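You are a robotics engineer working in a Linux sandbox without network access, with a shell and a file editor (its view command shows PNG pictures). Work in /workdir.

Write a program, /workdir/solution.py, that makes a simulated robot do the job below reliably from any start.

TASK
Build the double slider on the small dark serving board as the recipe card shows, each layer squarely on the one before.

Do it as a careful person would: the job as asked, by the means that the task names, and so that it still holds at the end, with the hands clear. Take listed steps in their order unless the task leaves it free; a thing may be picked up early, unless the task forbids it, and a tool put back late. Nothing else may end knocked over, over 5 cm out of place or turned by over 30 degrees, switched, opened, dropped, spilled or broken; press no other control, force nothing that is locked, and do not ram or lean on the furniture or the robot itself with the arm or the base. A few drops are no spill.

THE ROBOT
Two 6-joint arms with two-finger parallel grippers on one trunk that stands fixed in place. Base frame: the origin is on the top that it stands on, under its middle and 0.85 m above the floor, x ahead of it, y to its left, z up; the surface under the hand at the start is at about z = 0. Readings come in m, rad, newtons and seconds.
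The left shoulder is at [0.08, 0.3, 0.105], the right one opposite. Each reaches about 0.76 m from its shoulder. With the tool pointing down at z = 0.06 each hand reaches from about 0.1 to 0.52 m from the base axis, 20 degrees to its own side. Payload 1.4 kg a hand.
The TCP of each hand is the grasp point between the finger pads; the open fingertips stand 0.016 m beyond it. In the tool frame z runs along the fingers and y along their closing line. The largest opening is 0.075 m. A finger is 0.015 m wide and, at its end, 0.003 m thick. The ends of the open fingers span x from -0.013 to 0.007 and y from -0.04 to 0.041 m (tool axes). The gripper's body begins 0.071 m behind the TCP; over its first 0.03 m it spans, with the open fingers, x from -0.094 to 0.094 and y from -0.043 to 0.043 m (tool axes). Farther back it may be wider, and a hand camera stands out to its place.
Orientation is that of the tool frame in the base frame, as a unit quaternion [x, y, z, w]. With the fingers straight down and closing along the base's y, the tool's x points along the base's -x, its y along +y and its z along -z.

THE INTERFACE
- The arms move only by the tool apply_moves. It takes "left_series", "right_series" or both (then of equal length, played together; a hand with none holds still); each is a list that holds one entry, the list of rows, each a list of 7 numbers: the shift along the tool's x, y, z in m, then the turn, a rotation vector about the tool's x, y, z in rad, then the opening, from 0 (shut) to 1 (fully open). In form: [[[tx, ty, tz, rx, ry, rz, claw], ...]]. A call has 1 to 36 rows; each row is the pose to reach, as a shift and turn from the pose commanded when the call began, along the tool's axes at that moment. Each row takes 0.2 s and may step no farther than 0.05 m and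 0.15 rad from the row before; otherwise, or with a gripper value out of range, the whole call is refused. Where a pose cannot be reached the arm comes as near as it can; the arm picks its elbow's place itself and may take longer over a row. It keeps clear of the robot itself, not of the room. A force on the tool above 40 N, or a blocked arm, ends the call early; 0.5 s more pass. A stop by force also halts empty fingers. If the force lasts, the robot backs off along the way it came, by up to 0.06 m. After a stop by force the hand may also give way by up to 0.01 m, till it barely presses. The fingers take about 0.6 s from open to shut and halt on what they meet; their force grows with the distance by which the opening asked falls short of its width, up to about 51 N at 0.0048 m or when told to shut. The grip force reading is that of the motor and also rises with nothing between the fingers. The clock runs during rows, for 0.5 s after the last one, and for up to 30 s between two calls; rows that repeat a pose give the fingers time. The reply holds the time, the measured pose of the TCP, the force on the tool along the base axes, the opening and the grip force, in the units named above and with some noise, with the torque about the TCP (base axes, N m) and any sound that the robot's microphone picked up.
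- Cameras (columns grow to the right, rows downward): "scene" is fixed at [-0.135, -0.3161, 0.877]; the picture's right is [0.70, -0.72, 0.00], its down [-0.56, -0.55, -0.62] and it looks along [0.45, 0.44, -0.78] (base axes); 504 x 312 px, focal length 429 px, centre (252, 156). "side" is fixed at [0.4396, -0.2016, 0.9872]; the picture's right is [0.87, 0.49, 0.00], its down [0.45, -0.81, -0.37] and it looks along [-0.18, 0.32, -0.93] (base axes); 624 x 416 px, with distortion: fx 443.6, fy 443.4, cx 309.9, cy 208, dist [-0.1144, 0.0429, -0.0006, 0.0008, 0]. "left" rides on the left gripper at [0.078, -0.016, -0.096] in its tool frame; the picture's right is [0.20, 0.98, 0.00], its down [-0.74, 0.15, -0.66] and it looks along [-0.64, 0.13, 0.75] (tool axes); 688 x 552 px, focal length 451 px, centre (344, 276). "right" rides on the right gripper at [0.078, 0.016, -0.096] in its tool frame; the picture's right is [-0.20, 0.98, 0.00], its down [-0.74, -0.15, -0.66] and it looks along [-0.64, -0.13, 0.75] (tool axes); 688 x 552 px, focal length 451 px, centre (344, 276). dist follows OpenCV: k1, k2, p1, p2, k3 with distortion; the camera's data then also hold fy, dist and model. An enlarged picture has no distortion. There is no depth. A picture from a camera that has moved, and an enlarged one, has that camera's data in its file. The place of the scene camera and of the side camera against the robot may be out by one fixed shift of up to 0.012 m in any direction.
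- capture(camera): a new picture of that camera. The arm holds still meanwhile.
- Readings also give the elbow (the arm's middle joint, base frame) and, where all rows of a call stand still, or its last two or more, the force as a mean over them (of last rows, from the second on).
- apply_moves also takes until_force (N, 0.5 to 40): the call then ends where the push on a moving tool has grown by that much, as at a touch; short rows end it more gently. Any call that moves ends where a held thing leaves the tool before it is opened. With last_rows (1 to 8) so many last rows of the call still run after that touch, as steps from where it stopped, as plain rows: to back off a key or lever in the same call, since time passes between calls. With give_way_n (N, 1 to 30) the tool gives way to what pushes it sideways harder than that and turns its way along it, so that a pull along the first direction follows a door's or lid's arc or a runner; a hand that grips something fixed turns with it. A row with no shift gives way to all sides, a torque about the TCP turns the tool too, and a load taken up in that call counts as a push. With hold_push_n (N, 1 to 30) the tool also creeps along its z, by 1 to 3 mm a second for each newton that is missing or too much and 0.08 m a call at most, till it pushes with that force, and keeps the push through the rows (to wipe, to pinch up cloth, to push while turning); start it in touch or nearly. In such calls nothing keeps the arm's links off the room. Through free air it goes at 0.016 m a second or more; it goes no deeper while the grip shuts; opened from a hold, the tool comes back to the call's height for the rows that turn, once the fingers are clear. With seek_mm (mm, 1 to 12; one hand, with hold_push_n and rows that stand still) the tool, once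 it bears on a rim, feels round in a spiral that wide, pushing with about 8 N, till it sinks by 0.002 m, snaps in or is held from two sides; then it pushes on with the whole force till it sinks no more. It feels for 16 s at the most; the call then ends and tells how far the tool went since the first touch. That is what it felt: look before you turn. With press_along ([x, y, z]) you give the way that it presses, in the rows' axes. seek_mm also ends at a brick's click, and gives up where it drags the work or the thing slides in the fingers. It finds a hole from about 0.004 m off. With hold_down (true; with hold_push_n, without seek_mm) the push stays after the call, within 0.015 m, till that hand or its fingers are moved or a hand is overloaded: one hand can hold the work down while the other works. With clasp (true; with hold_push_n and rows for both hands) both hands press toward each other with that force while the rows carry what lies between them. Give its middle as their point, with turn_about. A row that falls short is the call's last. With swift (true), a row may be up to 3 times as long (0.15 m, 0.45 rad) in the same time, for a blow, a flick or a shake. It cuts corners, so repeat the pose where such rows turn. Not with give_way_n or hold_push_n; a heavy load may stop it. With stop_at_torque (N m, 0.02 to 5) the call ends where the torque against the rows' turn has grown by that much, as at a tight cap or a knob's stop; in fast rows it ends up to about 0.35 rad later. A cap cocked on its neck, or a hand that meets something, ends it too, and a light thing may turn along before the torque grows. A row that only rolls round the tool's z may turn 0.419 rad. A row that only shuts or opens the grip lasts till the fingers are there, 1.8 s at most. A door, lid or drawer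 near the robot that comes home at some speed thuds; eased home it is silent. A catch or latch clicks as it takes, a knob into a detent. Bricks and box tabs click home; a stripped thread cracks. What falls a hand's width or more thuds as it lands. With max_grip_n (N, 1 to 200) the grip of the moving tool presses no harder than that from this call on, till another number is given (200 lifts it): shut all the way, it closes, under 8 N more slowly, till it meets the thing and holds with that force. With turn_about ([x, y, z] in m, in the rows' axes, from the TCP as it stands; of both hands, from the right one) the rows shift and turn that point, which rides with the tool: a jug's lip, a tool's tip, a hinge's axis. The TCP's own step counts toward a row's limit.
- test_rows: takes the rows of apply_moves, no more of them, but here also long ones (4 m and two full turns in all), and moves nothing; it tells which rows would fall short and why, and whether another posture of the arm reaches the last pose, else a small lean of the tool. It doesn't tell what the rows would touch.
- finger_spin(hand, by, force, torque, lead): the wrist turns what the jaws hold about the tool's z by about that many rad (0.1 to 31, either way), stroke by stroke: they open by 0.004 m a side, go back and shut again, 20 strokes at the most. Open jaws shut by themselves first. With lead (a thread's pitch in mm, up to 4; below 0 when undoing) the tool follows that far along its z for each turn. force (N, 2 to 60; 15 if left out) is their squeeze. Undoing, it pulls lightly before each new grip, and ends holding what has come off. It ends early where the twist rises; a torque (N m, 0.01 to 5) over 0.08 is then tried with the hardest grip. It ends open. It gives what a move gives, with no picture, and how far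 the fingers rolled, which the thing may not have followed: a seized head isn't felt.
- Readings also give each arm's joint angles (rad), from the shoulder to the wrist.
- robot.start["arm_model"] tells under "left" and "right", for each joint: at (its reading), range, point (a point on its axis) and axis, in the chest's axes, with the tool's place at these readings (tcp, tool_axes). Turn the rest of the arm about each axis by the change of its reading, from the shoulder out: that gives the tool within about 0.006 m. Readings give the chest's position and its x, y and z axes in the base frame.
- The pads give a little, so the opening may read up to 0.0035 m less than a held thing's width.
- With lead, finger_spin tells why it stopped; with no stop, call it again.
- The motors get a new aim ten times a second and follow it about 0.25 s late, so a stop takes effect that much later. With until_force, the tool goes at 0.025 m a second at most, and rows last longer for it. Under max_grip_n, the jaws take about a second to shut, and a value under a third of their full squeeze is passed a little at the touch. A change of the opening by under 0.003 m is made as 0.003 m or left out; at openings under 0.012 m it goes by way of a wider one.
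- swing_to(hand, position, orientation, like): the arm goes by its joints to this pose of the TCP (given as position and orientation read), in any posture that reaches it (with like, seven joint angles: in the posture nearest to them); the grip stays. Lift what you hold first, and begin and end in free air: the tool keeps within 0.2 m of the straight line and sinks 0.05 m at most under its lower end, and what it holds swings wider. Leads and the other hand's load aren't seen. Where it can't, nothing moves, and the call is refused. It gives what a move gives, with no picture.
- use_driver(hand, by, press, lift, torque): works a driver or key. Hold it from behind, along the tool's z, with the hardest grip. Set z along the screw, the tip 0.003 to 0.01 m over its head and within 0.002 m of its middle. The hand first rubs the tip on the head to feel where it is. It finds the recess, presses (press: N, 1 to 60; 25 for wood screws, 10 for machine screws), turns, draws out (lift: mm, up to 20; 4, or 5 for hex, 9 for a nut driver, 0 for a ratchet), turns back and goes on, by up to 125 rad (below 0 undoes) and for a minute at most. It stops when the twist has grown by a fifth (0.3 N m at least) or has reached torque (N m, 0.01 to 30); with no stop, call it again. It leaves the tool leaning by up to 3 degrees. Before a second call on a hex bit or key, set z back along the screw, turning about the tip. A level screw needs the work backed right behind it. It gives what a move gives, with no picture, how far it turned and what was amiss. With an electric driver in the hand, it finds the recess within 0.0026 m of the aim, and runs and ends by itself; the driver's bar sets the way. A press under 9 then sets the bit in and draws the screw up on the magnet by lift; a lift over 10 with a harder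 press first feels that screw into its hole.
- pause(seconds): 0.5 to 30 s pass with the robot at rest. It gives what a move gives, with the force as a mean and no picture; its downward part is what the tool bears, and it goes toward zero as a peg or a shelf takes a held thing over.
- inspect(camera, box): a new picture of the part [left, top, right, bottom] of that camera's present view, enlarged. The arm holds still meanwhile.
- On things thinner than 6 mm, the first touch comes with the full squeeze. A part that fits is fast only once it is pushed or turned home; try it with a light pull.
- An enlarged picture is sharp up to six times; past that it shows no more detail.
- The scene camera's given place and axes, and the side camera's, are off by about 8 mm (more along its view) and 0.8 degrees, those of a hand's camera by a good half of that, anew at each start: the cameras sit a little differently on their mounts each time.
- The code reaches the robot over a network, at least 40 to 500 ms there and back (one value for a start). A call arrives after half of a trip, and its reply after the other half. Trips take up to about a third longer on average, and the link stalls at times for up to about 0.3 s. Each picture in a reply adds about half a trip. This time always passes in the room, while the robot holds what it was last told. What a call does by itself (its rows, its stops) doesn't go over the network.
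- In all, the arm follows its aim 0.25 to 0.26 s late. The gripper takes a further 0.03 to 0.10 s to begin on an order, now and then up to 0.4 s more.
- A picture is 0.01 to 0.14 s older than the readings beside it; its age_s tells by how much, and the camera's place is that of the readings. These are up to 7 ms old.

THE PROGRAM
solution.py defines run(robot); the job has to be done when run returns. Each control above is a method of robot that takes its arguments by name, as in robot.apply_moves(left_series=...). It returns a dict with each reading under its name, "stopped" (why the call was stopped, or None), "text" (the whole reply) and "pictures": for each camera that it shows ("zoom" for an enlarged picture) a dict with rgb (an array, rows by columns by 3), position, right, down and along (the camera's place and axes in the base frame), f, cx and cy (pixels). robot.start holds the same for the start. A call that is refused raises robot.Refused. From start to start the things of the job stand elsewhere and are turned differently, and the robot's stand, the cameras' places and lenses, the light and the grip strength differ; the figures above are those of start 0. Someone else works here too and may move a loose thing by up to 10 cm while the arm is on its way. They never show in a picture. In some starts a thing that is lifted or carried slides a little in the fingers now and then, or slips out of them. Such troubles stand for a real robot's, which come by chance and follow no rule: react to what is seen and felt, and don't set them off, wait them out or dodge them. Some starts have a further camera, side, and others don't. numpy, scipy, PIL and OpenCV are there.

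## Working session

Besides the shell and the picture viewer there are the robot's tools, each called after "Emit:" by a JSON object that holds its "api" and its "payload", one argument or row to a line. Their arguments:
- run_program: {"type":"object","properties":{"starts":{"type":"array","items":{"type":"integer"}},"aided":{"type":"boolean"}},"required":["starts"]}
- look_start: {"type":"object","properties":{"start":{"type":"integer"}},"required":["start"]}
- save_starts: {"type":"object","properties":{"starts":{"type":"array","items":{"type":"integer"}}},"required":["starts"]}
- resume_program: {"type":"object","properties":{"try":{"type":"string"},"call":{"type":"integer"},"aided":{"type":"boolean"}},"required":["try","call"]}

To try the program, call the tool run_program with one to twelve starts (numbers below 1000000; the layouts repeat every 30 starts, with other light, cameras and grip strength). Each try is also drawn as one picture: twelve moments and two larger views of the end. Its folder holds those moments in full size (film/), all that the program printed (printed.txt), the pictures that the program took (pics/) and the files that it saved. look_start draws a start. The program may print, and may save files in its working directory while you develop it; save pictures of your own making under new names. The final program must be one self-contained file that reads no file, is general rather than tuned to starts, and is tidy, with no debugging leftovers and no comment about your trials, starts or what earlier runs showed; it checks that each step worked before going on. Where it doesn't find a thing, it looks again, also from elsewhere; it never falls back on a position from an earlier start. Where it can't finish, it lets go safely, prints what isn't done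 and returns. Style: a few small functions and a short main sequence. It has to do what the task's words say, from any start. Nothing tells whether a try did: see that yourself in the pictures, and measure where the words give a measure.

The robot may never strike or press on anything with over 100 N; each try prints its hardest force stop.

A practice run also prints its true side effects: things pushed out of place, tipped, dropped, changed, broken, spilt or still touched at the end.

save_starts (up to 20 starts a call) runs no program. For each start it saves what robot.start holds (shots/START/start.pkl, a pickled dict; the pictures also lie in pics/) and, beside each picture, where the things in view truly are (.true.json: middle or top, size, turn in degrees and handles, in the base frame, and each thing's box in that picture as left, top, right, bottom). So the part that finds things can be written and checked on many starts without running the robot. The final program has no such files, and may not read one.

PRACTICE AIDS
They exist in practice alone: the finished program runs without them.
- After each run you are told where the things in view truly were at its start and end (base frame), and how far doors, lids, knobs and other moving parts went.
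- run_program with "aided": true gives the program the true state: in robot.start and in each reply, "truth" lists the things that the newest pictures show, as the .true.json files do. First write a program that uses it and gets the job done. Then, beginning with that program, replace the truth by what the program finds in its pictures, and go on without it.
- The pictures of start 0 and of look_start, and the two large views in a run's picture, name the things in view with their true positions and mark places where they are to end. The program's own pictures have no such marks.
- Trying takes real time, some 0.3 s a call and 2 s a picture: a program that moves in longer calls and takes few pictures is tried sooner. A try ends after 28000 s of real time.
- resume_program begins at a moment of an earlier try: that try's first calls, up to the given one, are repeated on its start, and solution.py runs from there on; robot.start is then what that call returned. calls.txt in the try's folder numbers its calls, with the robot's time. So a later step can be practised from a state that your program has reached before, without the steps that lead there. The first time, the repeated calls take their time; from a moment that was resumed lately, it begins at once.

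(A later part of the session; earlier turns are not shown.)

```bash
cd /workdir/dev; cat p4_job.py
```

```text
# ---------------------------------------------------------------- the scene

class Scene:
    """All that is known about the things, kept up to date by looking."""

    def __init__(self, robot):
        self.robot, self.belief = robot, Belief()
        self.arms = [Arm(robot, side, self.belief) for side in ("left", "right")]
        self.cameras = {arm: HandCamera(arm) for arm in self.arms}
        self.board = Thing(self.belief, "board")
        self.foods = [Thing(self.belief, name) for name in RECIPE]
        self.trays = [Thing(self.belief, "tray") for _ in range(2)]
        self.stack, self.glimpses, self.busy = [], {}, None
        self.taken = self.taken_at = self.gripped = None

    def known(self):
        return [t for t in [self.board] + self.foods + self.trays
                if not (t.lost or t.carrier is self.board and self.board.lost)]

    def held(self):
        return next((food for food in self.known() if food.squeezed_to), None)

    def stack_top(self):
        return (self.stack[-1] if self.stack else self.board).top

    def stack_axis(self):
        return (self.stack[0] if self.stack else self.board).position[:2]

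    def over_stack(self, point):
        return not self.board.lost and np.linalg.norm(point[:2] - self.stack_axis()) < .035

    def travel_height(self):
        return max([.05] + [food.top + .022 for food in self.foods if food.carrier is self.board])

    def tray_under(self, point):
        return next((tray for tray in self.trays if not tray.lost and tray.outside(point) < 0), None)

    def floor_at(self, point):
        if not self.board.lost and self.board.outside(point) < 0:
            return HEIGHT["board"]
        return TRAY_FLOOR if self.tray_under(point) or any(tray.lost for tray in self.trays) else 0

    def look(self, arm):
        """Takes a picture, follows the known things in it and searches it for the lost ones."""
        view = self.cameras[arm].capture(empty=not self.held())
        for thing in set(self.known()) - set(self.stack):
            self.belief.loosen(thing.slot, thing.drift())
        before, held = self.belief.state(), self.held()
        filled = held and filling(view, held)
        note("    fill", float(filled or 0))
        support = self.follow(view, self.known())
        first = dict(support)
        gone = [t for t, s in support.items() if t not in self.stack + [held] and has_moved(view, t, s)]
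        if held and filled + support.get(held, Support()).fit < (.4 if held.name in LIMP else .8):
            gone.append(held)
        if gone:
            self.belief.restore(before)
            for thing in gone:
                thing.lost = True
            support = self.follow(view, self.known())
        for group in ([self.board], self.foods, self.trays):
            support.update(self.search(view, group))
        debug(self, view, support, {t: first.get(t, Support()) for t in gone})
        return support

    def follow(self, view, wanted):
        view.off_board[:] = 1
        if not self.board.lost and in_front(view, self.board, view.camera()):
            blank_out(view.off_board, silhouette(view, self.board, view.camera())[1], 3)
        return align(view, self.belief, self.known(), [t for t in wanted if t not in self.stack[:-1]])

    def sightings(self, view, name):
        """Where in the view a thing of that name may be, apart from the things already known."""
        free, camera = view.free.copy(), view.camera()
        for thing in self.known() * (name not in UNMISTAKABLE):
            if thing.name != "tray" and (thing is not self.board or name == "tray") and in_front(view, thing, camera):
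                blank_out(free, silhouette(view, thing, camera)[1], 2)
        if name in ("tray", "board"):
            free[view.chroma > .85] = 0
            laid_out = [food.position for food in self.foods if not (food.lost or food.carrier)]
            found = [c for c in candidates(view, name, 0, free)
                     if name == "board" or any(np.linalg.norm(c.position - p) < .08 for p in laid_out)]
            return distinct(found, .05)[:4]
        found = candidates(view, name, TRAY_RIBS if name in ON_RIBS else TRAY_FLOOR, free)
        if any(food.grips and food.lost for food in self.foods if food.name == name):
            found += [c for c in candidates(view, name, self.stack_top(), view.free) if self.over_stack(c.position)]
        return distinct(found, .03)[:4]

    def search(self, view, group):
        """Tries the sightings of lost things, best first, and keeps those whose outline fits."""
        support = {}
        found = [c for name in {t.name for t in group if t.lost} for c in self.sightings(view, name)]
        for sighting in sorted(found, key=lambda c: -c.score):
            lost = [t for t in group if t.lost and t.name == sighting.name]
            claimed = any(not t.lost and t not in self.stack and np.linalg.norm(t.position - sighting.position) < .03
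                          for t in group)
            if not lost or claimed and sighting.name not in UNMISTAKABLE:
                continue
            thing = min(lost, key=lambda t: np.linalg.norm(t.position - sighting.position) if t.ever_seen else .12)
            before, carrier, outcomes = self.belief.state(), thing.carrier, []
            for yaw in sighting.yaw + np.pi / 2 * np.arange(2 if thing.name == "tray" else 1):
                self.suppose(view, thing, sighting.position, yaw)
                fitted = self.follow(view, [thing]).get(thing, Support())
                merit = fitted.fit + (ribbing(view, thing) if thing.name == "tray" else 0)
                outcomes.append((merit, fitted, self.belief.state()))
                self.belief.restore(before)
            merit, best, state = max(outcomes, key=lambda outcome: outcome[0])
            note("    try", thing.name, sighting.score, sighting.position * 1e3, *["%.2f %.2f/%.2f" % (o[0], *o[1]) for o in outcomes])
            enough = .25 if merit > 1.7 else .33 if thing is self.board and merit > .85 else .45
            if best.fit > (.48 if thing.creased else .68) and best.cover > enough:
                self.belief.restore(state)
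                support[thing], thing.ever_seen = best, True
            else:
                thing.lost, thing.carrier = True, carrier
                if sighting.score > .5:
                    self.glimpses[thing.name] = sighting.position
        return support

    def suppose(self, view, thing, position, yaw):
        """Puts the thing where it was sighted, resting on whatever is there."""
        def at(level):
            ray = position - view.camera()[0]
            return position + ray * (level - position[2]) / ray[2]

        height = 0
        if thing is self.board:
            yaw = thing.yaw + wrap(4 * (yaw - thing.yaw)) / 4
        elif thing.grips and self.over_stack(at(self.stack_top())):
            height = self.stack_top()
        elif thing.name != "tray":
            height = self.floor_at(position)
            height = TRAY_RIBS if height == TRAY_FLOOR and thing.name in ON_RIBS else height
        doubt = .004 if thing.grips else .0004 * (thing.name in RECIPE) + .0001
        thing.put(at(height), yaw, (.03, .03, doubt, .3), self.board if height > TRAY_RIBS else None)

    def hints(self, name):
        """Where the fixed cameras see something like the thing."""
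        found = []
        for camera in sorted({"scene", "side"} & set(self.robot.start["pictures"])):
            found += self.sightings(View(self.robot.capture(camera=camera)["pictures"][camera]), name)
        return [c.position for c in distinct(found, .08)[:3]]

    def grasp(self, arm, food):
        """From now on the food rides with the hand. Closing has drawn it to the middle of the fingers."""
        self.taken, self.taken_at, now = food, arm.pose, arm.pose
        arm.level = arm.tool()[1].T @ turn(now.yaw)
        self.gripped = (food.position - now.tip) @ turn(now.yaw) * [1, 0, food.name not in LIMP]
        food.put(now.tip + turn(now.yaw) @ self.gripped, now.yaw, [1e-4] * 4, arm, arm.width)
        food.grips += 1
        note("taken", self.belief.mean[food.slot] * 1e3, arm.width, self.foods.index(food))

    def offset_in_hand(self, food):
        """Where the food is from the fingertips. A small seeming slip is only its bulging in the grip."""
        slip = self.belief.mean[food.slot][:3] - self.gripped
        return self.gripped + slip * ramp(np.linalg.norm(slip), .003, .006)

    def lay_on_stack(self, food, place):
        food.put(np.r_[place[:2], self.stack_top()], food.yaw, (.007, .007, .001, .15), self.board)
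        self.taken = None

    def use(self, arm):
        """Only one arm is out at a time; the other waits beside its base."""
        if self.busy not in (None, arm):
            self.withdraw(self.busy)
        if arm and self.busy is not arm and not self.cameras[arm].finger_views:
            self.withdraw(arm, 0)
        self.busy = arm

    def withdraw(self, arm, outward=.2):
        bearing = outward * np.sign(arm.pivots[0, 1])
        rest = Pose(np.r_[arm.pivots[0, :2] + .21 * turn(bearing)[:2, 0], .11], bearing, 0)
        for _ in range(3):
            self.travel(arm, rest)
            if np.linalg.norm(arm.pose.tip - rest.tip) < .03:
                return

    def travel(self, arm, pose):
        """Up over everything, then across; farther out if the robot's own body is in the way."""
        high, now, stride = self.travel_height(), arm.pose, .018 if self.held() else .028
        way = [shifted(now, height=high)] * int(now.tip[2] < high - .004)
        if arm.move(*way, pose, stride=stride) == "out of reach" and min(arm.pose.tip[0], pose.tip[0]) < .2:
            detour = [p._replace(tip=np.r_[max(p.tip[0], .2), p.tip[1], max(p.tip[2], high)]) for p in (arm.pose, pose)]
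            arm.move(*detour, pose, stride=stride)

    def survey(self, spot):
        """Looks at a spot with the nearest hand, or to either side of it with a hand that hides its own view."""
        if self.held():
            for aside in (.14, -.14):
                self.look_at(self.busy, spot + aside * turn(self.busy.bearing(spot))[:, 1])
        else:
            self.look_at(min(self.arms, key=lambda a: np.linalg.norm(a.pivots[0] - spot)), spot)

    def look_at(self, arm, spot):
        """Takes the picture from close to the arm's base, where nothing can be in the way."""
        bearing, distance = arm.bearing(spot), np.linalg.norm((spot - arm.pivots[0])[:2])
        nearest = min(distance, np.clip(distance - .24, .19, .27))
        lean = np.clip(np.arctan2(distance - nearest + .07, .21) - .45, 0, .55)
        swings = [0] if lean else [0, -.4, .4, -.8, .8, -1.2, 1.2]
        for radius, swing in product(np.arange(nearest, .28, .015), swings):
            place = arm.pivots[0, :2] + radius * turn(bearing)[:2, 0]
            pose = Pose(np.r_[place, max(.11 + .06 * lean, self.travel_height())], bearing + swing, lean)
            if arm.reaches(pose):
                self.use(arm)
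                self.travel(arm, pose)
                self.look(arm)
                return

    def spots(self, thing):
        if thing.ever_seen:
            yield thing.position
        yield from self.hints(thing.name)
        if self.held():
            return
        self.use(None)
        yield from self.hints(thing.name)
        for arm, distance, bearing in product(self.arms, (.25, .42), (.1, -.4, -.9, -1.3)):
            yield arm.pivots[0] + distance * turn(bearing * np.sign(arm.pivots[0, 1]))[:, 0]

    def locate(self, *alike):
        """Looks around until one of these things is found, and gives it. With a full hand it may give None."""
        name, spots = alike[0].name, self.spots(alike[0])
        while all(thing.lost for thing in alike):
            spot = next(spots, None)
            if spot is None and self.held():
                return None
            if spot is None:
                raise GiveUp("I cannot find the " + name)
            note("survey", name, spot * 1e3)
            self.survey(spot)
            if name in self.glimpses and all(thing.lost for thing in alike):
                note("survey glimpse", self.glimpses[name] * 1e3)
                self.survey(self.glimpses.pop(name))
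        return next(thing for thing in alike if not thing.lost)

    def locate_tray(self, food):
        """Looks from several places for the tray that the food may lie in."""
        for offset in ((0, 0, 0), (-.05, 0, 0), (0, -.06, 0), (0, .06, 0)):
            if self.floor_at(food.position) == TRAY_FLOOR and not self.tray_under(food.position):
                note("survey tray")
                self.survey(food.position + offset)


# ---------------------------------------------------------------- picking and placing

SIDESTEPS = np.linspace(-.004, .004, 33)


def approach_opening(food):
    return min(FULL_OPENING, 2 * HALF[food.name][0] + (.008 if food.name in LIMP else .013))


def finger_room(scene, food, tips, yaw):
    """How far the open fingertips stay from the food, from other things and from the trays' rims."""
    half = approach_opening(food) / 2
    corners = tips[:, None] + np.array(list(product((-.007, .007), (-half - .002, half + .002), [0]))) @ turn(yaw).T
    rooms = [half - HALF[food.name][1] - np.abs((tips - food.position) @ turn(yaw)[:, 1])]
    for thing in scene.known():
        if thing is not food and thing.top > min(tips[0, 2], food.top) - .0015:
            outside = thing.outside(corners)
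            rooms.append((np.abs(outside + .0017) - .0017 if thing.name == "tray" else outside).min(1) - .002)
    return np.min(rooms, axis=0)


def hand_is_clear(scene, pose):
    """Whether the gripper's body stays above the table and above all that is near it."""
    hand = hand_outline(pose)
    return hand[:, 2].min() > .02 and not any(np.any((thing.outside(hand) < .03) & (hand[:, 2] < thing.top + .015))
                                              for thing in scene.known())


def grip_poses(scene, arm, food, lean):
    """Ways to take the food, best first: a limp slice along the tray's ribs, a tomato across them."""
    position, bearing = food.position, arm.bearing(food.position)
    floor = scene.stack_top() + .003 if scene.over_stack(position) else scene.floor_at(position)
    height = max(position[2] + KINDS[food.name].tips, floor + .0015)
    tray, yaws = scene.tray_under(position), bearing + np.radians(np.arange(-96, 97, 6))
    if food.name in LIMP:
        yaws = tray.yaw + np.array([0, np.pi]) if tray else food.yaw + np.arange(4) * np.pi / 2
    if food.name == "cheddar":
        yaws = yaws + wrap(4 * (food.yaw - yaws)) / 4
    ranked = []
    for yaw in yaws:
        tips = np.r_[position[:2], height + .006 * np.sin(lean)] + np.outer(SIDESTEPS, turn(yaw)[:, 1])
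        room = finger_room(scene, food, tips, yaw) - .1 * np.abs(SIDESTEPS)
        pose = Pose(tips[room.argmax()], yaw, lean)
        cost = abs(wrap(yaw - bearing)) - 200 * room.max() - 100 * min(arm.clearance(hand_outline(pose)), .015)
        if tray and food.name == "tomato":
            cost += 2 * abs(np.cos(yaw - tray.yaw))
        ranked.append((cost, pose))
    return [pose for _, pose in sorted(ranked, key=lambda entry: entry[0])]


def plan(scene, food):
    """The arm and the most upright grip with which both the food and the stack are in reach."""
    high = scene.travel_height()
    arms = sorted(scene.arms, key=lambda a: np.linalg.norm(a.pivots[0] - food.position))
    tilt = .15 * (food.name in LIMP)
    for leans, arm in product((np.arange(tilt, .46, .05), np.arange(.5, .76, .05)), arms):
        for lean in leans:
            over = Pose(np.r_[scene.stack_axis(), high], arm.bearing(scene.board.position), lean + 1.4 * tilt)
            if arm.reaches(over) and arm.reaches(shifted(over, -.015)):
                for pose in [p for p in grip_poses(scene, arm, food, lean) if hand_is_clear(scene, p)][:8]:
                    if arm.reaches(pose) and arm.reaches(shifted(pose, height=high)):
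                        return arm, pose
    raise GiveUp("no arm reaches both the %s and the board" % food.name)


def first_in_reach(arm, poses, rise):
    for pose in poses:
        if arm.reaches(shifted(pose, height=pose.tip[2] + rise)):
            return pose
    raise OutOfReach


def standing_back(arm, pose, back, height):
    views = [shifted(pose, share * back, height) for share in (1, .6, .3, 0)]
    return next((view for view in views if arm.reaches(view)), views[-1])


def approach(scene, arm, aim, needed, back, hover, opening=None):
    """Closes in on the pose aim(), with a look after each move. False if something moved or is in the way."""
    def unchanged(goal, slack):
        support = scene.look(arm)
        return not any(t.lost for t in needed) and any(t in support for t in needed if t is not scene.held()) \
            and np.linalg.norm(aim().tip - goal.tip) < slack and abs(wrap(aim().yaw - goal.yaw)) < .3

    goal = aim()
    scene.travel(arm, standing_back(arm, goal, back, max(scene.travel_height(), .06)))
    if opening is not None:
        arm.fingers(opening)
    if not unchanged(goal, .02):
        note("approach broken at a distance")
        return False
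    for rise, stride, tries, tolerance in ((hover, .012, 4, .0012), (0, .006, 2, .002)):
        for _ in range(tries):
            goal = aim()
            arm.settle(shifted(goal, height=goal.tip[2] + rise), stride=stride)
            if not unchanged(goal, .008):
                note("approach broken", rise)
                return False
            miss = (arm.pose.tip - aim().tip - [0, 0, rise]) @ turn(goal.yaw)
            note("  miss", rise, miss * 1e3)
            if np.all(np.abs(miss) < [.0025, tolerance, .003 if rise else .002]):
                break
    note("arrived", (arm.pose.tip - aim().tip) * 1e3)
    return np.all(np.abs(miss) < [.005, .004, .003])


def pick(scene, food):
    """Takes the food up. Gives the lean of the grip, or None if the food is not in the hand."""
    arm, pose = plan(scene, food)
    note("plan", food.name, arm.side, pose.lean, wrap(pose.yaw - arm.bearing(pose.tip)), arm.clearance(hand_outline(pose)))
    scene.use(arm)

    def aim():
        return min(grip_poses(scene, arm, food, pose.lean), key=lambda p: abs(wrap(p.yaw - pose.yaw)))

    if not approach(scene, arm, aim, [food], .035, food.top + .012 - pose.tip[2], approach_opening(food)):
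        return None
    if food.name in LIMP and not arm.touch_down():
        note("no touch")
        return None
    now = arm.pose
    grip = max(KINDS[food.name].grip - .0035 * food.grips * (food.name in LIMP), .013)
    arm.fingers(grip, FOLD_FORCE if food.name in LIMP else GRIP_FORCE)
    if arm.width > grip + .008:
        note("too wide", arm.width)
        arm.fingers(approach_opening(food))
        return None
    scene.grasp(arm, food)
    above = shifted(now, height=max(scene.travel_height(), now.tip[2] + .025))
    arm.move(above, standing_back(arm, above, .03, above.tip[2]), stride=.008)
    scene.look(arm)
    note("held", scene.belief.mean[food.slot] * 1e3, arm.width)
    return pose.lean if scene.held() else None


def place(scene, food, lean):
    """Lowers the held food to just above the stack's axis and lets go."""
    arm = scene.busy

    def aim():
        yaw, held = arm.bearing(scene.board.position), scene.offset_in_hand(food)
        tip = np.r_[scene.stack_axis(), scene.stack_top() + .002] - turn(yaw) @ held
        tip[2] = max(tip[2], scene.stack_top() + (.006 if food.name in LIMP else .002) + .006 * np.sin(lean))
        poses = [Pose(tip + [0, 0, .03 * more], yaw, lean + more) for more in np.arange(0, .36, .05)]
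        return first_in_reach(arm, poses, .012)

    for _ in range(5):
        if not (scene.locate(scene.board) and scene.held()):
            return
        if approach(scene, arm, aim, [food, scene.board], .055, .012):
            note("release", scene.belief.mean[food.slot] * 1e3, arm.width, scene.foods.index(food))
            scene.lay_on_stack(food, food.position)
            arm.fingers(FULL_OPENING)
            review(scene, food)
            note("placed", scene.belief.mean[food.slot] * 1e3)
            return


def review(scene, food):
    """Rises clear of the stack and looks at how its top layer lies."""
    arm = scene.busy
    above = shifted(arm.pose, height=food.top + .01)
    arm.move(above, standing_back(arm, above, .04, food.top + .02), stride=.01)
    scene.look(arm)


def square_up(scene, food):
    """Centres a slice between the fingers, as far as they open around both it and the layer below."""
    arm, offset = scene.busy, np.r_[food.position[:2] - scene.stack_axis(), 0]
    base, miss = HALF[scene.stack[-1].name][0], np.linalg.norm(offset)
    stroke = min(miss, FULL_OPENING - .006 - HALF[food.name][0] - base)

    def cost(yaw):
        return abs(abs(offset @ turn(yaw)[:, 1]) - stroke) + .002 * abs(wrap(yaw - arm.bearing(food.position)))

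    def beside(distance):
        centre = np.r_[scene.stack_axis(), scene.stack_top() - np.clip(.004 + .45 * miss, .007, .011)]
        return pose._replace(tip=centre + along + distance * outward)

    yaws = sorted(food.yaw + np.radians(np.arange(0, 360, 90 if food.name == "cheddar" else 10)), key=cost)
    pose = first_in_reach(arm, [Pose(food.position, *way) for way in product(yaws, np.arange(0, .5, .05))], .02)
    outward = turn(pose.yaw)[:, 1] * np.sign(offset @ turn(pose.yaw)[:, 1])
    along, edge = offset - (offset @ outward) * outward, np.max(SURFACE[food.name] @ food.frame()[1].T @ outward)
    start = np.clip((offset @ outward + edge - base) / 2, 0, FULL_OPENING / 2 - base - .0025)
    note("nudge", offset[:2] * 1e3, float(offset @ outward * 1e3), wrap(pose.yaw - arm.bearing(food.position)), pose.lean)
    if approach(scene, arm, lambda: beside(start), [food, scene.board], .04, .02, FULL_OPENING):
        arm.settle(beside(0), stride=.003)
        arm.fingers(2 * max(edge, base + .002) + .001)
        arm.fingers(FULL_OPENING)
        scene.lay_on_stack(food, beside(0).tip)
        review(scene, food)
        note("nudged", (food.position[:2] - scene.stack_axis()) * 1e3)


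def put_back(scene):
    """If something may still be in the fingers, opens them just over the place where they took it."""
    arm, food, scene.taken = scene.busy, scene.taken, None
    if food and (food.lost or scene.held()):
        height = scene.taken_at.tip[2] + (.006 + HEIGHT[food.name] if food.lost else .003)
        scene.travel(arm, shifted(scene.taken_at, height=max(scene.travel_height(), height)))
        arm.move(shifted(scene.taken_at, height=height), stride=.008)
        arm.fingers(approach_opening(food))
        food.put(scene.taken_at.tip, food.yaw, [.01] * 4)
        food.lost = True


def bring_to_axis(scene, food):
    if food.name in LIMP and scene.over_stack(food.position):
        square_up(scene, food)
        return
    scene.locate_tray(food)
    lean = None if food.lost else pick(scene, food)
    if lean is not None:
        place(scene, food, lean)


def add_layer(scene, name):
    """Works on one layer until it is seen to lie on the stack's axis."""
    spare = [food for food in scene.foods if food.name == name and food not in scene.stack]
    slack = KINDS[name].slack
    for arm in scene.arms:
        arm.caution = 0
    for _ in range(12):
        food = scene.locate(*([f for f in spare if f.grips] or spare))
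        scene.locate(scene.board)
        if food.lost:
            continue
        miss = np.linalg.norm(food.position[:2] - scene.stack_axis())
        if miss < slack:
            scene.stack.append(food)
            note("stacked", scene.foods.index(food))
            return
        slack += .0015 * (miss < .02)
        with suppress(OutOfReach):
            bring_to_axis(scene, food)
        put_back(scene)
    raise GiveUp("the %s will not sit squarely on the stack" % name)


def run(robot):
    scene = Scene(robot)
    try:
        for name in RECIPE:
            add_layer(scene, name)
    except (GiveUp, robot.Refused) as reason:
        print("Not done: %s. Still to be stacked: %s." % (reason, ", ".join(RECIPE[len(scene.stack):])))
    put_back(scene)
    scene.use(None)
```

```bash
cd /workdir/dev; cat p1_shapes.py; cat p2_arm.py
```

```text
"""Builds the double slider on the serving board, one checked layer at a time.

The fixed cameras only tell where to look. Each hand camera is calibrated on its own fingers, and
every picture then refines both the arm's errors and the places of the things from their outlines.
"""
from collections import namedtuple
from contextlib import suppress
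from itertools import product

import cv2
import numpy as np
from scipy.spatial.transform import Rotation

RECIPE = ("heel", "lettuce", "tomato", "patty", "cheddar", "patty", "cheddar", "crown")

# rings: the shape as rounded rectangles (height, half x, half y, corner radius), in metres
# colours: ranges of hue and chroma, first of its body, then of its glossy fringe
# rough: how far its outline may stray from that shape
# tips: height of the fingertips over its underside in a grip; grip: the opening that holds it
# slack: how far off the stack's axis it may lie without being set right
Kind = namedtuple("Kind", "rings colours rough tips grip slack", defaults=(0, 0, .007))


def disc(*profile):
    return [(z, radius, radius, radius) for z, radius in profile]


def plate(half, corner, thickness):
    return [(0, half, half, corner), (thickness, half, half, corner)]


KINDS = {
    "tray": Kind([(.005, .082, .092, .009), (.0105, .085, .095, .012), (.012, .084, .094, .011)],
                 [], .0003),
    "board": Kind([(0, .063, .063, .003), (.002, .065, .065, .004), (.018, .065, .065, .004),
                   (.02, .063, .063, .003)], [(15, 55, .15, .8)], .0003),
    "heel": Kind(disc((.0157, .0284)), [(64, 102, .1, .55)], .0005, .004, .051, .015),
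    "crown": Kind(disc((.001, .028), (.0067, .0287), (.0154, .0257), (.023, .0174), (.026, .006)),
                  [(48, 84, .5, 1.3), (40, 66, .22, .9)], .0005, .0025, .049),
    "patty": Kind(disc((0, .026), (.004, .0287), (.007, .0288), (.012, .026)),
                  [(5, 45, .12, .65)], .0015, .0025, .051),
    "tomato": Kind(disc((0, .0267), (.008, .0267)), [(0, 42, .65, 3), (-20, 8, .3, 3)], .0005, .002, .046),
    "cheddar": Kind(plate(.0267, .001, .002), [(54, 88, .55, 3)], .0007, .0045, .022, .006),
    "lettuce": Kind(plate(.0318, .026, .002), [(98, 135, .3, 3)], .0012, .0045, .020, .004),
}
LIMP = ("cheddar", "lettuce")
ON_RIBS = LIMP + ("tomato",)
UNMISTAKABLE = ("lettuce", "tomato")
LOOKS_LIKE = {"crown": "cheddar", "cheddar": "cheddar"}
TRAY_FLOOR, TRAY_RIBS = .004, .012
GRIP_FORCE, FOLD_FORCE = 3.5, 10


class GiveUp(Exception):
    """The job cannot be carried on."""


class OutOfReach(Exception):
    """This arm cannot get there with this grip."""


def turn(yaw):
    c, s = np.cos(yaw), np.sin(yaw)
    return np.array([[c, -s, 0], [s, c, 0], [0, 0, 1]])


def wrap(angle):
    return (angle + np.pi) % (2 * np.pi) - np.pi


def surface_points(rings, count=48):
    angles = (np.arange(count) + .5) * 2 * np.pi / count
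    c, s = np.cos(angles), np.sin(angles)
    return np.vstack([np.c_[np.sign(c) * (x - r) + r * c, np.sign(s) * (y - r) + r * s, np.full(count, z)]
                      for z, x, y, r in rings])


SURFACE = {name: surface_points(kind.rings) for name, kind in KINDS.items()}
HALF = {name: np.max(kind.rings, axis=0)[1:] for name, kind in KINDS.items()}
HEIGHT = {name: kind.rings[-1][0] for name, kind in KINDS.items()}


def distance_outside(name, points):
    """Signed distance of points, given in a thing's own axes, from its outline seen from above."""
    corner = HALF[name][2]
    over = np.abs(points[..., :2]) - HALF[name][:2] + corner
    return np.linalg.norm(np.maximum(over, 0), axis=-1) + np.minimum(over.max(-1), 0) - corner


class Belief:
    """Joint Gaussian estimate of the arms' errors and the things' places."""

    def __init__(self):
        self.mean, self.cov = np.zeros(0), np.zeros((0, 0))

    def add(self, count):
        self.mean, self.cov = np.pad(self.mean, (0, count)), np.pad(self.cov, (0, count))
        return slice(len(self.mean) - count, len(self.mean))

    def reset(self, slot, values, sigma):
        self.mean[slot] = values
        self.cov[slot, :] = self.cov[:, slot] = 0
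        self.loosen(slot, sigma)

    def loosen(self, slot, sigma):
        self.cov[slot, slot] += np.diag(np.square(sigma))

    def state(self):
        return self.mean.copy(), self.cov.copy()

    def restore(self, state):
        self.mean, self.cov = state[0].copy(), state[1].copy()


class Thing:
    """Something to track: x, y, z and yaw of its underside, relative to what carries it."""

    def __init__(self, belief, name):
        self.belief, self.name, self.slot = belief, name, belief.add(4)
        self.carrier, self.squeezed_to, self.ever_seen, self.lost, self.grips = None, None, False, True, 0
        belief.loosen(self.slot, [1] * 4)

    def frame(self, mean=None):
        mean = self.belief.mean if mean is None else mean
        origin, axes = self.carrier.frame(mean) if self.carrier else (np.zeros(3), np.eye(3))
        return origin + axes @ mean[self.slot][:3], axes @ turn(mean[self.slot][3])

    def put(self, position, yaw, sigma, carrier=None, squeezed_to=None):
        origin, axes = carrier.frame() if carrier else (np.zeros(3), np.eye(3))
        self.carrier, self.squeezed_to, self.lost = carrier, squeezed_to, False
        local = [*(position - origin) @ axes, yaw - np.arctan2(axes[1, 0], axes[0, 0])]
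        self.belief.reset(self.slot, local, sigma)

    def deformed(self, points):
        """Between the fingers a thing gets narrower, and a limp one folds up like a tent."""
        if not self.squeezed_to or self.name == "tomato":
            return points
        full = 2 * HALF[self.name][1]
        width = min(self.squeezed_to, full)
        ridge = (self.name in LIMP) * .45 * np.sqrt(full ** 2 - width ** 2)
        return points * [1, width / full, 1] + np.outer(ridge * np.cos(np.pi * points[:, 1] / full), [0, 0, 1])

    def drift(self):
        """How far it may shift between two looks. A folded slice rocks in the fingers, but keeps its place."""
        if not self.squeezed_to:
            return .0003, .0003, 0, .003
        return (0, 0, 0, .02) if self.name in LIMP else (.0025, .0005, .0012, .03)

    def roughness(self):
        """How far its outline may stray from its shape. Each further fold creases a slice more."""
        if self.squeezed_to:
            return max(KINDS[self.name].rough, .0012)
        return KINDS[self.name].rough + .001 * self.creased * min(self.grips, 2)

    def outside(self, points):
        origin, axes = self.frame()
        return distance_outside(self.name, (points - origin) @ axes)

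    @property
    def creased(self):
        return self.name in LIMP and self.grips > 0

    @property
    def position(self):
        return self.frame()[0]

    @property
    def yaw(self):
        return np.arctan2(*self.frame()[1][1::-1, 0])

    @property
    def top(self):
        return self.position[2] + HEIGHT[self.name]


# ---------------------------------------------------------------- arms

JOINTS = [0, 1, 3, 4, 5, 6]
FULL_OPENING = .075
FINGERTIP = np.array([-.001, 0, .016])
HAND = np.array([(x, side * y, -.08) for x, y in ((.094, 0), (.094, .022), (0, .05), (-.05, .045), (-.05, 0))
                 for side in (1, -1)])
JOINT_PLAY = np.array([6, 18, 16, 11, 11, 9]) * 1e-3
ELBOW, LEAST_BEND = 2, .65
JOINT_ERROR = np.array([12, 12, 18, 65, 30, 40]) * 1e-3

# the place between the fingertips, the way the hand faces and how far the fingers lean that way
Pose = namedtuple("Pose", "tip yaw lean")


def tool_axes(yaw, lean):
    return Rotation.from_euler("ZY", [yaw, -lean]).as_matrix() * [-1, 1, -1]


def hand_outline(pose):
    return pose.tip + (HAND - FINGERTIP) @ tool_axes(pose.yaw, pose.lean).T


def shifted(pose, back=0.0, height=None):
    tip = pose.tip - back * turn(pose.yaw)[:, 0]
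    return pose._replace(tip=tip if height is None else np.r_[tip[:2], height])


class Arm:
    """One arm: kinematics with estimated joint offsets, and moves that allow for joint friction."""

    def __init__(self, robot, side, belief):
        self.robot, self.side, self.belief = robot, side, belief
        model, chest = robot.start["arm_model"][side], np.array(robot.start["chest position"])
        self.home, self.limits, self.pivots, self.hinges = (
            np.array(model[key])[JOINTS] for key in ("at", "range", "point", "axis"))
        self.pivots, self.tcp = self.pivots + chest, np.array(model["tcp"]) + chest
        self.hinges /= np.linalg.norm(self.hinges, axis=1)[:, None]
        self.axes = Rotation.from_matrix(np.transpose(model["tool_axes"])).as_matrix()
        self.slot, self.opening, self.level, self.caution = belief.add(9), FULL_OPENING, np.eye(3), 0
        self.read(robot.start)
        self.aim, self.lead = self.joints, np.array([-JOINT_PLAY, JOINT_PLAY])
        self.blur(JOINT_ERROR, .004)

    def blur(self, joint_sigma, shift_sigma):
        """Makes the joint offsets and the place of the tool less certain."""
        spread = np.diag(np.r_[joint_sigma * np.ones(6), [shift_sigma] * 3])
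        spread[6:, :6] = -self.chain(self.joints)[2][:3] * joint_sigma
        self.belief.cov[self.slot, self.slot] += spread @ spread.T

    def read(self, reply):
        axes = Rotation.from_quat(reply[self.side + "_orientation"]).as_matrix()
        coarse = np.array(reply[self.side + "_joint angles"])[JOINTS]
        self.joints = self.solve(np.array(reply[self.side + "_position"]), axes, coarse)
        self.width = reply[self.side + "_grip_width"]

    def chain(self, joints):
        """The TCP's position, axes and Jacobian at these joint angles."""
        shift, axes, pivots, hinges = np.zeros(3), np.eye(3), [], []
        turns = Rotation.from_rotvec(self.hinges * (joints - self.home)[:, None]).as_matrix()
        for pivot, hinge, step in zip(self.pivots, self.hinges, turns):
            pivots.append(axes @ pivot + shift)
            hinges.append(axes @ hinge)
            shift, axes = pivots[-1] - axes @ step @ pivot, axes @ step
        tcp = axes @ self.tcp + shift
        return tcp, axes @ self.axes, np.hstack([np.cross(hinges, tcp - pivots), hinges]).T

    def solve(self, tcp, axes, joints):
        for _ in range(25):
            now, now_axes, jacobian = self.chain(joints)
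            error = np.r_[tcp - now, Rotation.from_matrix(axes @ now_axes.T).as_rotvec()]
            if np.abs(error).max() < 2e-5:
                break
            step = np.linalg.solve(jacobian.T @ jacobian + 1e-5 * np.eye(6), jacobian.T @ error)
            joints = joints + step / max(1, np.abs(step).max() / .4)
        return joints

    def tool(self, mean=None):
        """Where the TCP truly is, and its axes."""
        error = (self.belief.mean if mean is None else mean)[self.slot]
        tcp, axes, _ = self.chain(self.joints + error[:6])
        return tcp + error[6:], axes

    def frame(self, mean=None):
        """Axes at the fingertips that were level when the hand last gripped."""
        tcp, axes = self.tool(mean)
        return tcp + axes @ FINGERTIP, axes @ self.level

    @property
    def pose(self):
        tcp, axes = self.tool()
        yaw = np.arctan2(-axes[0, 1], axes[1, 1])
        return Pose(tcp + axes @ FINGERTIP, yaw, np.arcsin(axes[:, 2] @ turn(yaw)[:, 0]))

    def bearing(self, point):
        return np.arctan2(*(point - self.pivots[0])[1::-1])

    def joints_for(self, pose, near):
        """The joint readings at which the hand truly has this pose, or None if that overstretches the arm."""
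        error, axes = self.belief.mean[self.slot], tool_axes(pose.yaw, pose.lean)
        tcp = pose.tip - axes @ FINGERTIP - error[6:]
        joints = self.solve(tcp, axes, near + error[:6])
        if np.linalg.norm(self.chain(joints)[0] - tcp) > .001 or joints[ELBOW] < LEAST_BEND - .2:
            return None
        return joints - error[:6]

    def clearance(self, outline):
        """How far the hand stays from the trunk and from the arms' bases."""
        posts = np.array([(0, 0), self.pivots[0, :2], self.pivots[0, :2] * [1, -1]])
        return np.linalg.norm(outline[:, None, :2] - posts, axis=-1).min() - .07

    def reaches(self, pose):
        """The elbow must stay bent, and the hand clear both where it is and where the motors take it to be."""
        bearing = self.bearing(pose.tip)
        guess = self.home + self.hinges[:, 2] * [bearing, 0, 0, 0, 0, wrap(pose.yaw - bearing)]
        joints = self.joints_for(pose, guess)
        if joints is None or joints[ELBOW] < LEAST_BEND:
            return False
        tcp, axes, _ = self.chain(joints)
        return self.clearance(hand_outline(pose)) > -.01 and self.clearance(tcp + HAND @ axes.T) > self.caution \
            and np.all(np.abs(joints - self.limits.mean(1)) < np.ptp(self.limits, axis=1) / 2 - .08)

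    def track(self, poses, stride):
        """Joint angles along eased straight lines through the poses, without those that overstretch the arm."""
        path, start = [self.joints], self.pose
        for end in poses:
            swing = wrap(self.bearing(end.tip) - self.bearing(start.tip))
            swing += wrap(end.yaw - self.bearing(end.tip)) - wrap(start.yaw - self.bearing(start.tip))
            count = max(np.linalg.norm(end.tip - start.tip) / stride, abs(swing) / .07,
                        abs(end.lean - start.lean) / .05)
            for t in (1 - np.cos(np.linspace(0, np.pi, int(count) + 2)[1:])) / 2:
                pose = Pose(start.tip + t * (end.tip - start.tip), start.yaw + t * swing,
                            start.lean + t * (end.lean - start.lean))
                joints = self.joints_for(pose, path[-1])
                if joints is not None:
                    path.append(np.clip(joints, *(self.limits + [.03, -.03]).T))
            start = end
        return path[1:]

    def send(self, aims, opening, **options):
        """Plays joint aims as rows, split up where they would be too long. Tells why it stopped."""
        steps, self.opening = [], opening
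        for before, aim in zip([self.aim] + aims, aims):
            motion = self.chain(before)[2] @ (aim - before)
            parts = int(max(np.linalg.norm(motion[:3]) / .045, np.linalg.norm(motion[3:]) / .135)) + 1
            steps += list(np.linspace(before, aim, parts + 1)[1:])
        for first in range(0, len(steps), 36):
            origin, axes, _ = self.chain(self.aim)
            rows = []
            for self.aim in steps[first:first + 36]:
                tcp, goal, _ = self.chain(self.aim)
                rows.append([*(tcp - origin) @ axes, *Rotation.from_matrix(axes.T @ goal).as_rotvec(),
                             opening / FULL_OPENING])
            reply = self.robot.apply_moves(**{self.side + "_series": [np.array(rows).tolist()]}, **options)
            self.read(reply)
            if reply["stopped"]:
                self.aim = self.joints
                return reply["stopped"]
            if "out of reach" in reply["text"]:
                self.aim = self.joints + np.clip(self.aim - self.joints, *self.lead)
                self.caution = min(self.caution + .003, .015)
                return "out of reach"
        return None

    def move(self, *poses, stride=.022, opening=None):
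        """Leads each joint by what its friction holds back, and learns that lead as it goes."""
        at, lead, way, aims = self.joints, self.aim - self.joints, np.zeros(6), []
        for joints in self.track(poses, stride):
            moving = np.abs(joints - at) > .0012
            way = np.where(moving, np.sign(joints - at), way)
            lead = np.where(moving, np.where(way > 0, self.lead[1], self.lead[0]), lead)
            at = np.where(moving, joints, at)
            aims.append(at + lead)
        opening = self.opening if opening is None else opening
        stopped = self.send(aims + aims[-1:] * 3, opening)
        if not stopped:
            missed = np.clip(at - self.joints, -.006, .006)
            self.lead += .3 * missed * np.array([way < 0, way > 0])
        return stopped

    def settle(self, pose, **options):
        for _ in range(3):
            stopped = self.move(pose, **options)
            if stopped or np.linalg.norm(self.pose.tip - pose.tip) < .0012:
                break
        return stopped

    def touch_down(self):
        """Sinks in short steps until the fingertips rest lightly on something. False if nothing is there."""
        heights = [self.pose.tip[2]]
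        step = np.linalg.solve(self.chain(self.joints)[2], [0, 0, -.0012, 0, 0, 0])
        aim = np.where(np.abs(step) > .0004, self.joints + np.where(step > 0, self.lead[1], self.lead[0]), self.aim)
        for count in range(1, 17):
            self.send([aim + count * step], self.opening)
            heights.append(self.pose.tip[2])
            if count > 2 and heights[-3] - heights[-1] < .0008:
                note("   touch", np.array(heights) * 1e3, LOG[-1][2][self.side + "_wrist_force"][2])
                return True
        return False

    def fingers(self, opening, force=GRIP_FORCE):
        """Gently sets the opening, and waits until the fingers have come to rest."""
        for _ in range(4):
            before = self.width
            self.send([self.aim] * 3, opening, max_grip_n=force)
            if min(abs(self.width - before) / .0006, abs(self.width - opening) / .0015) < 1:
                break
```

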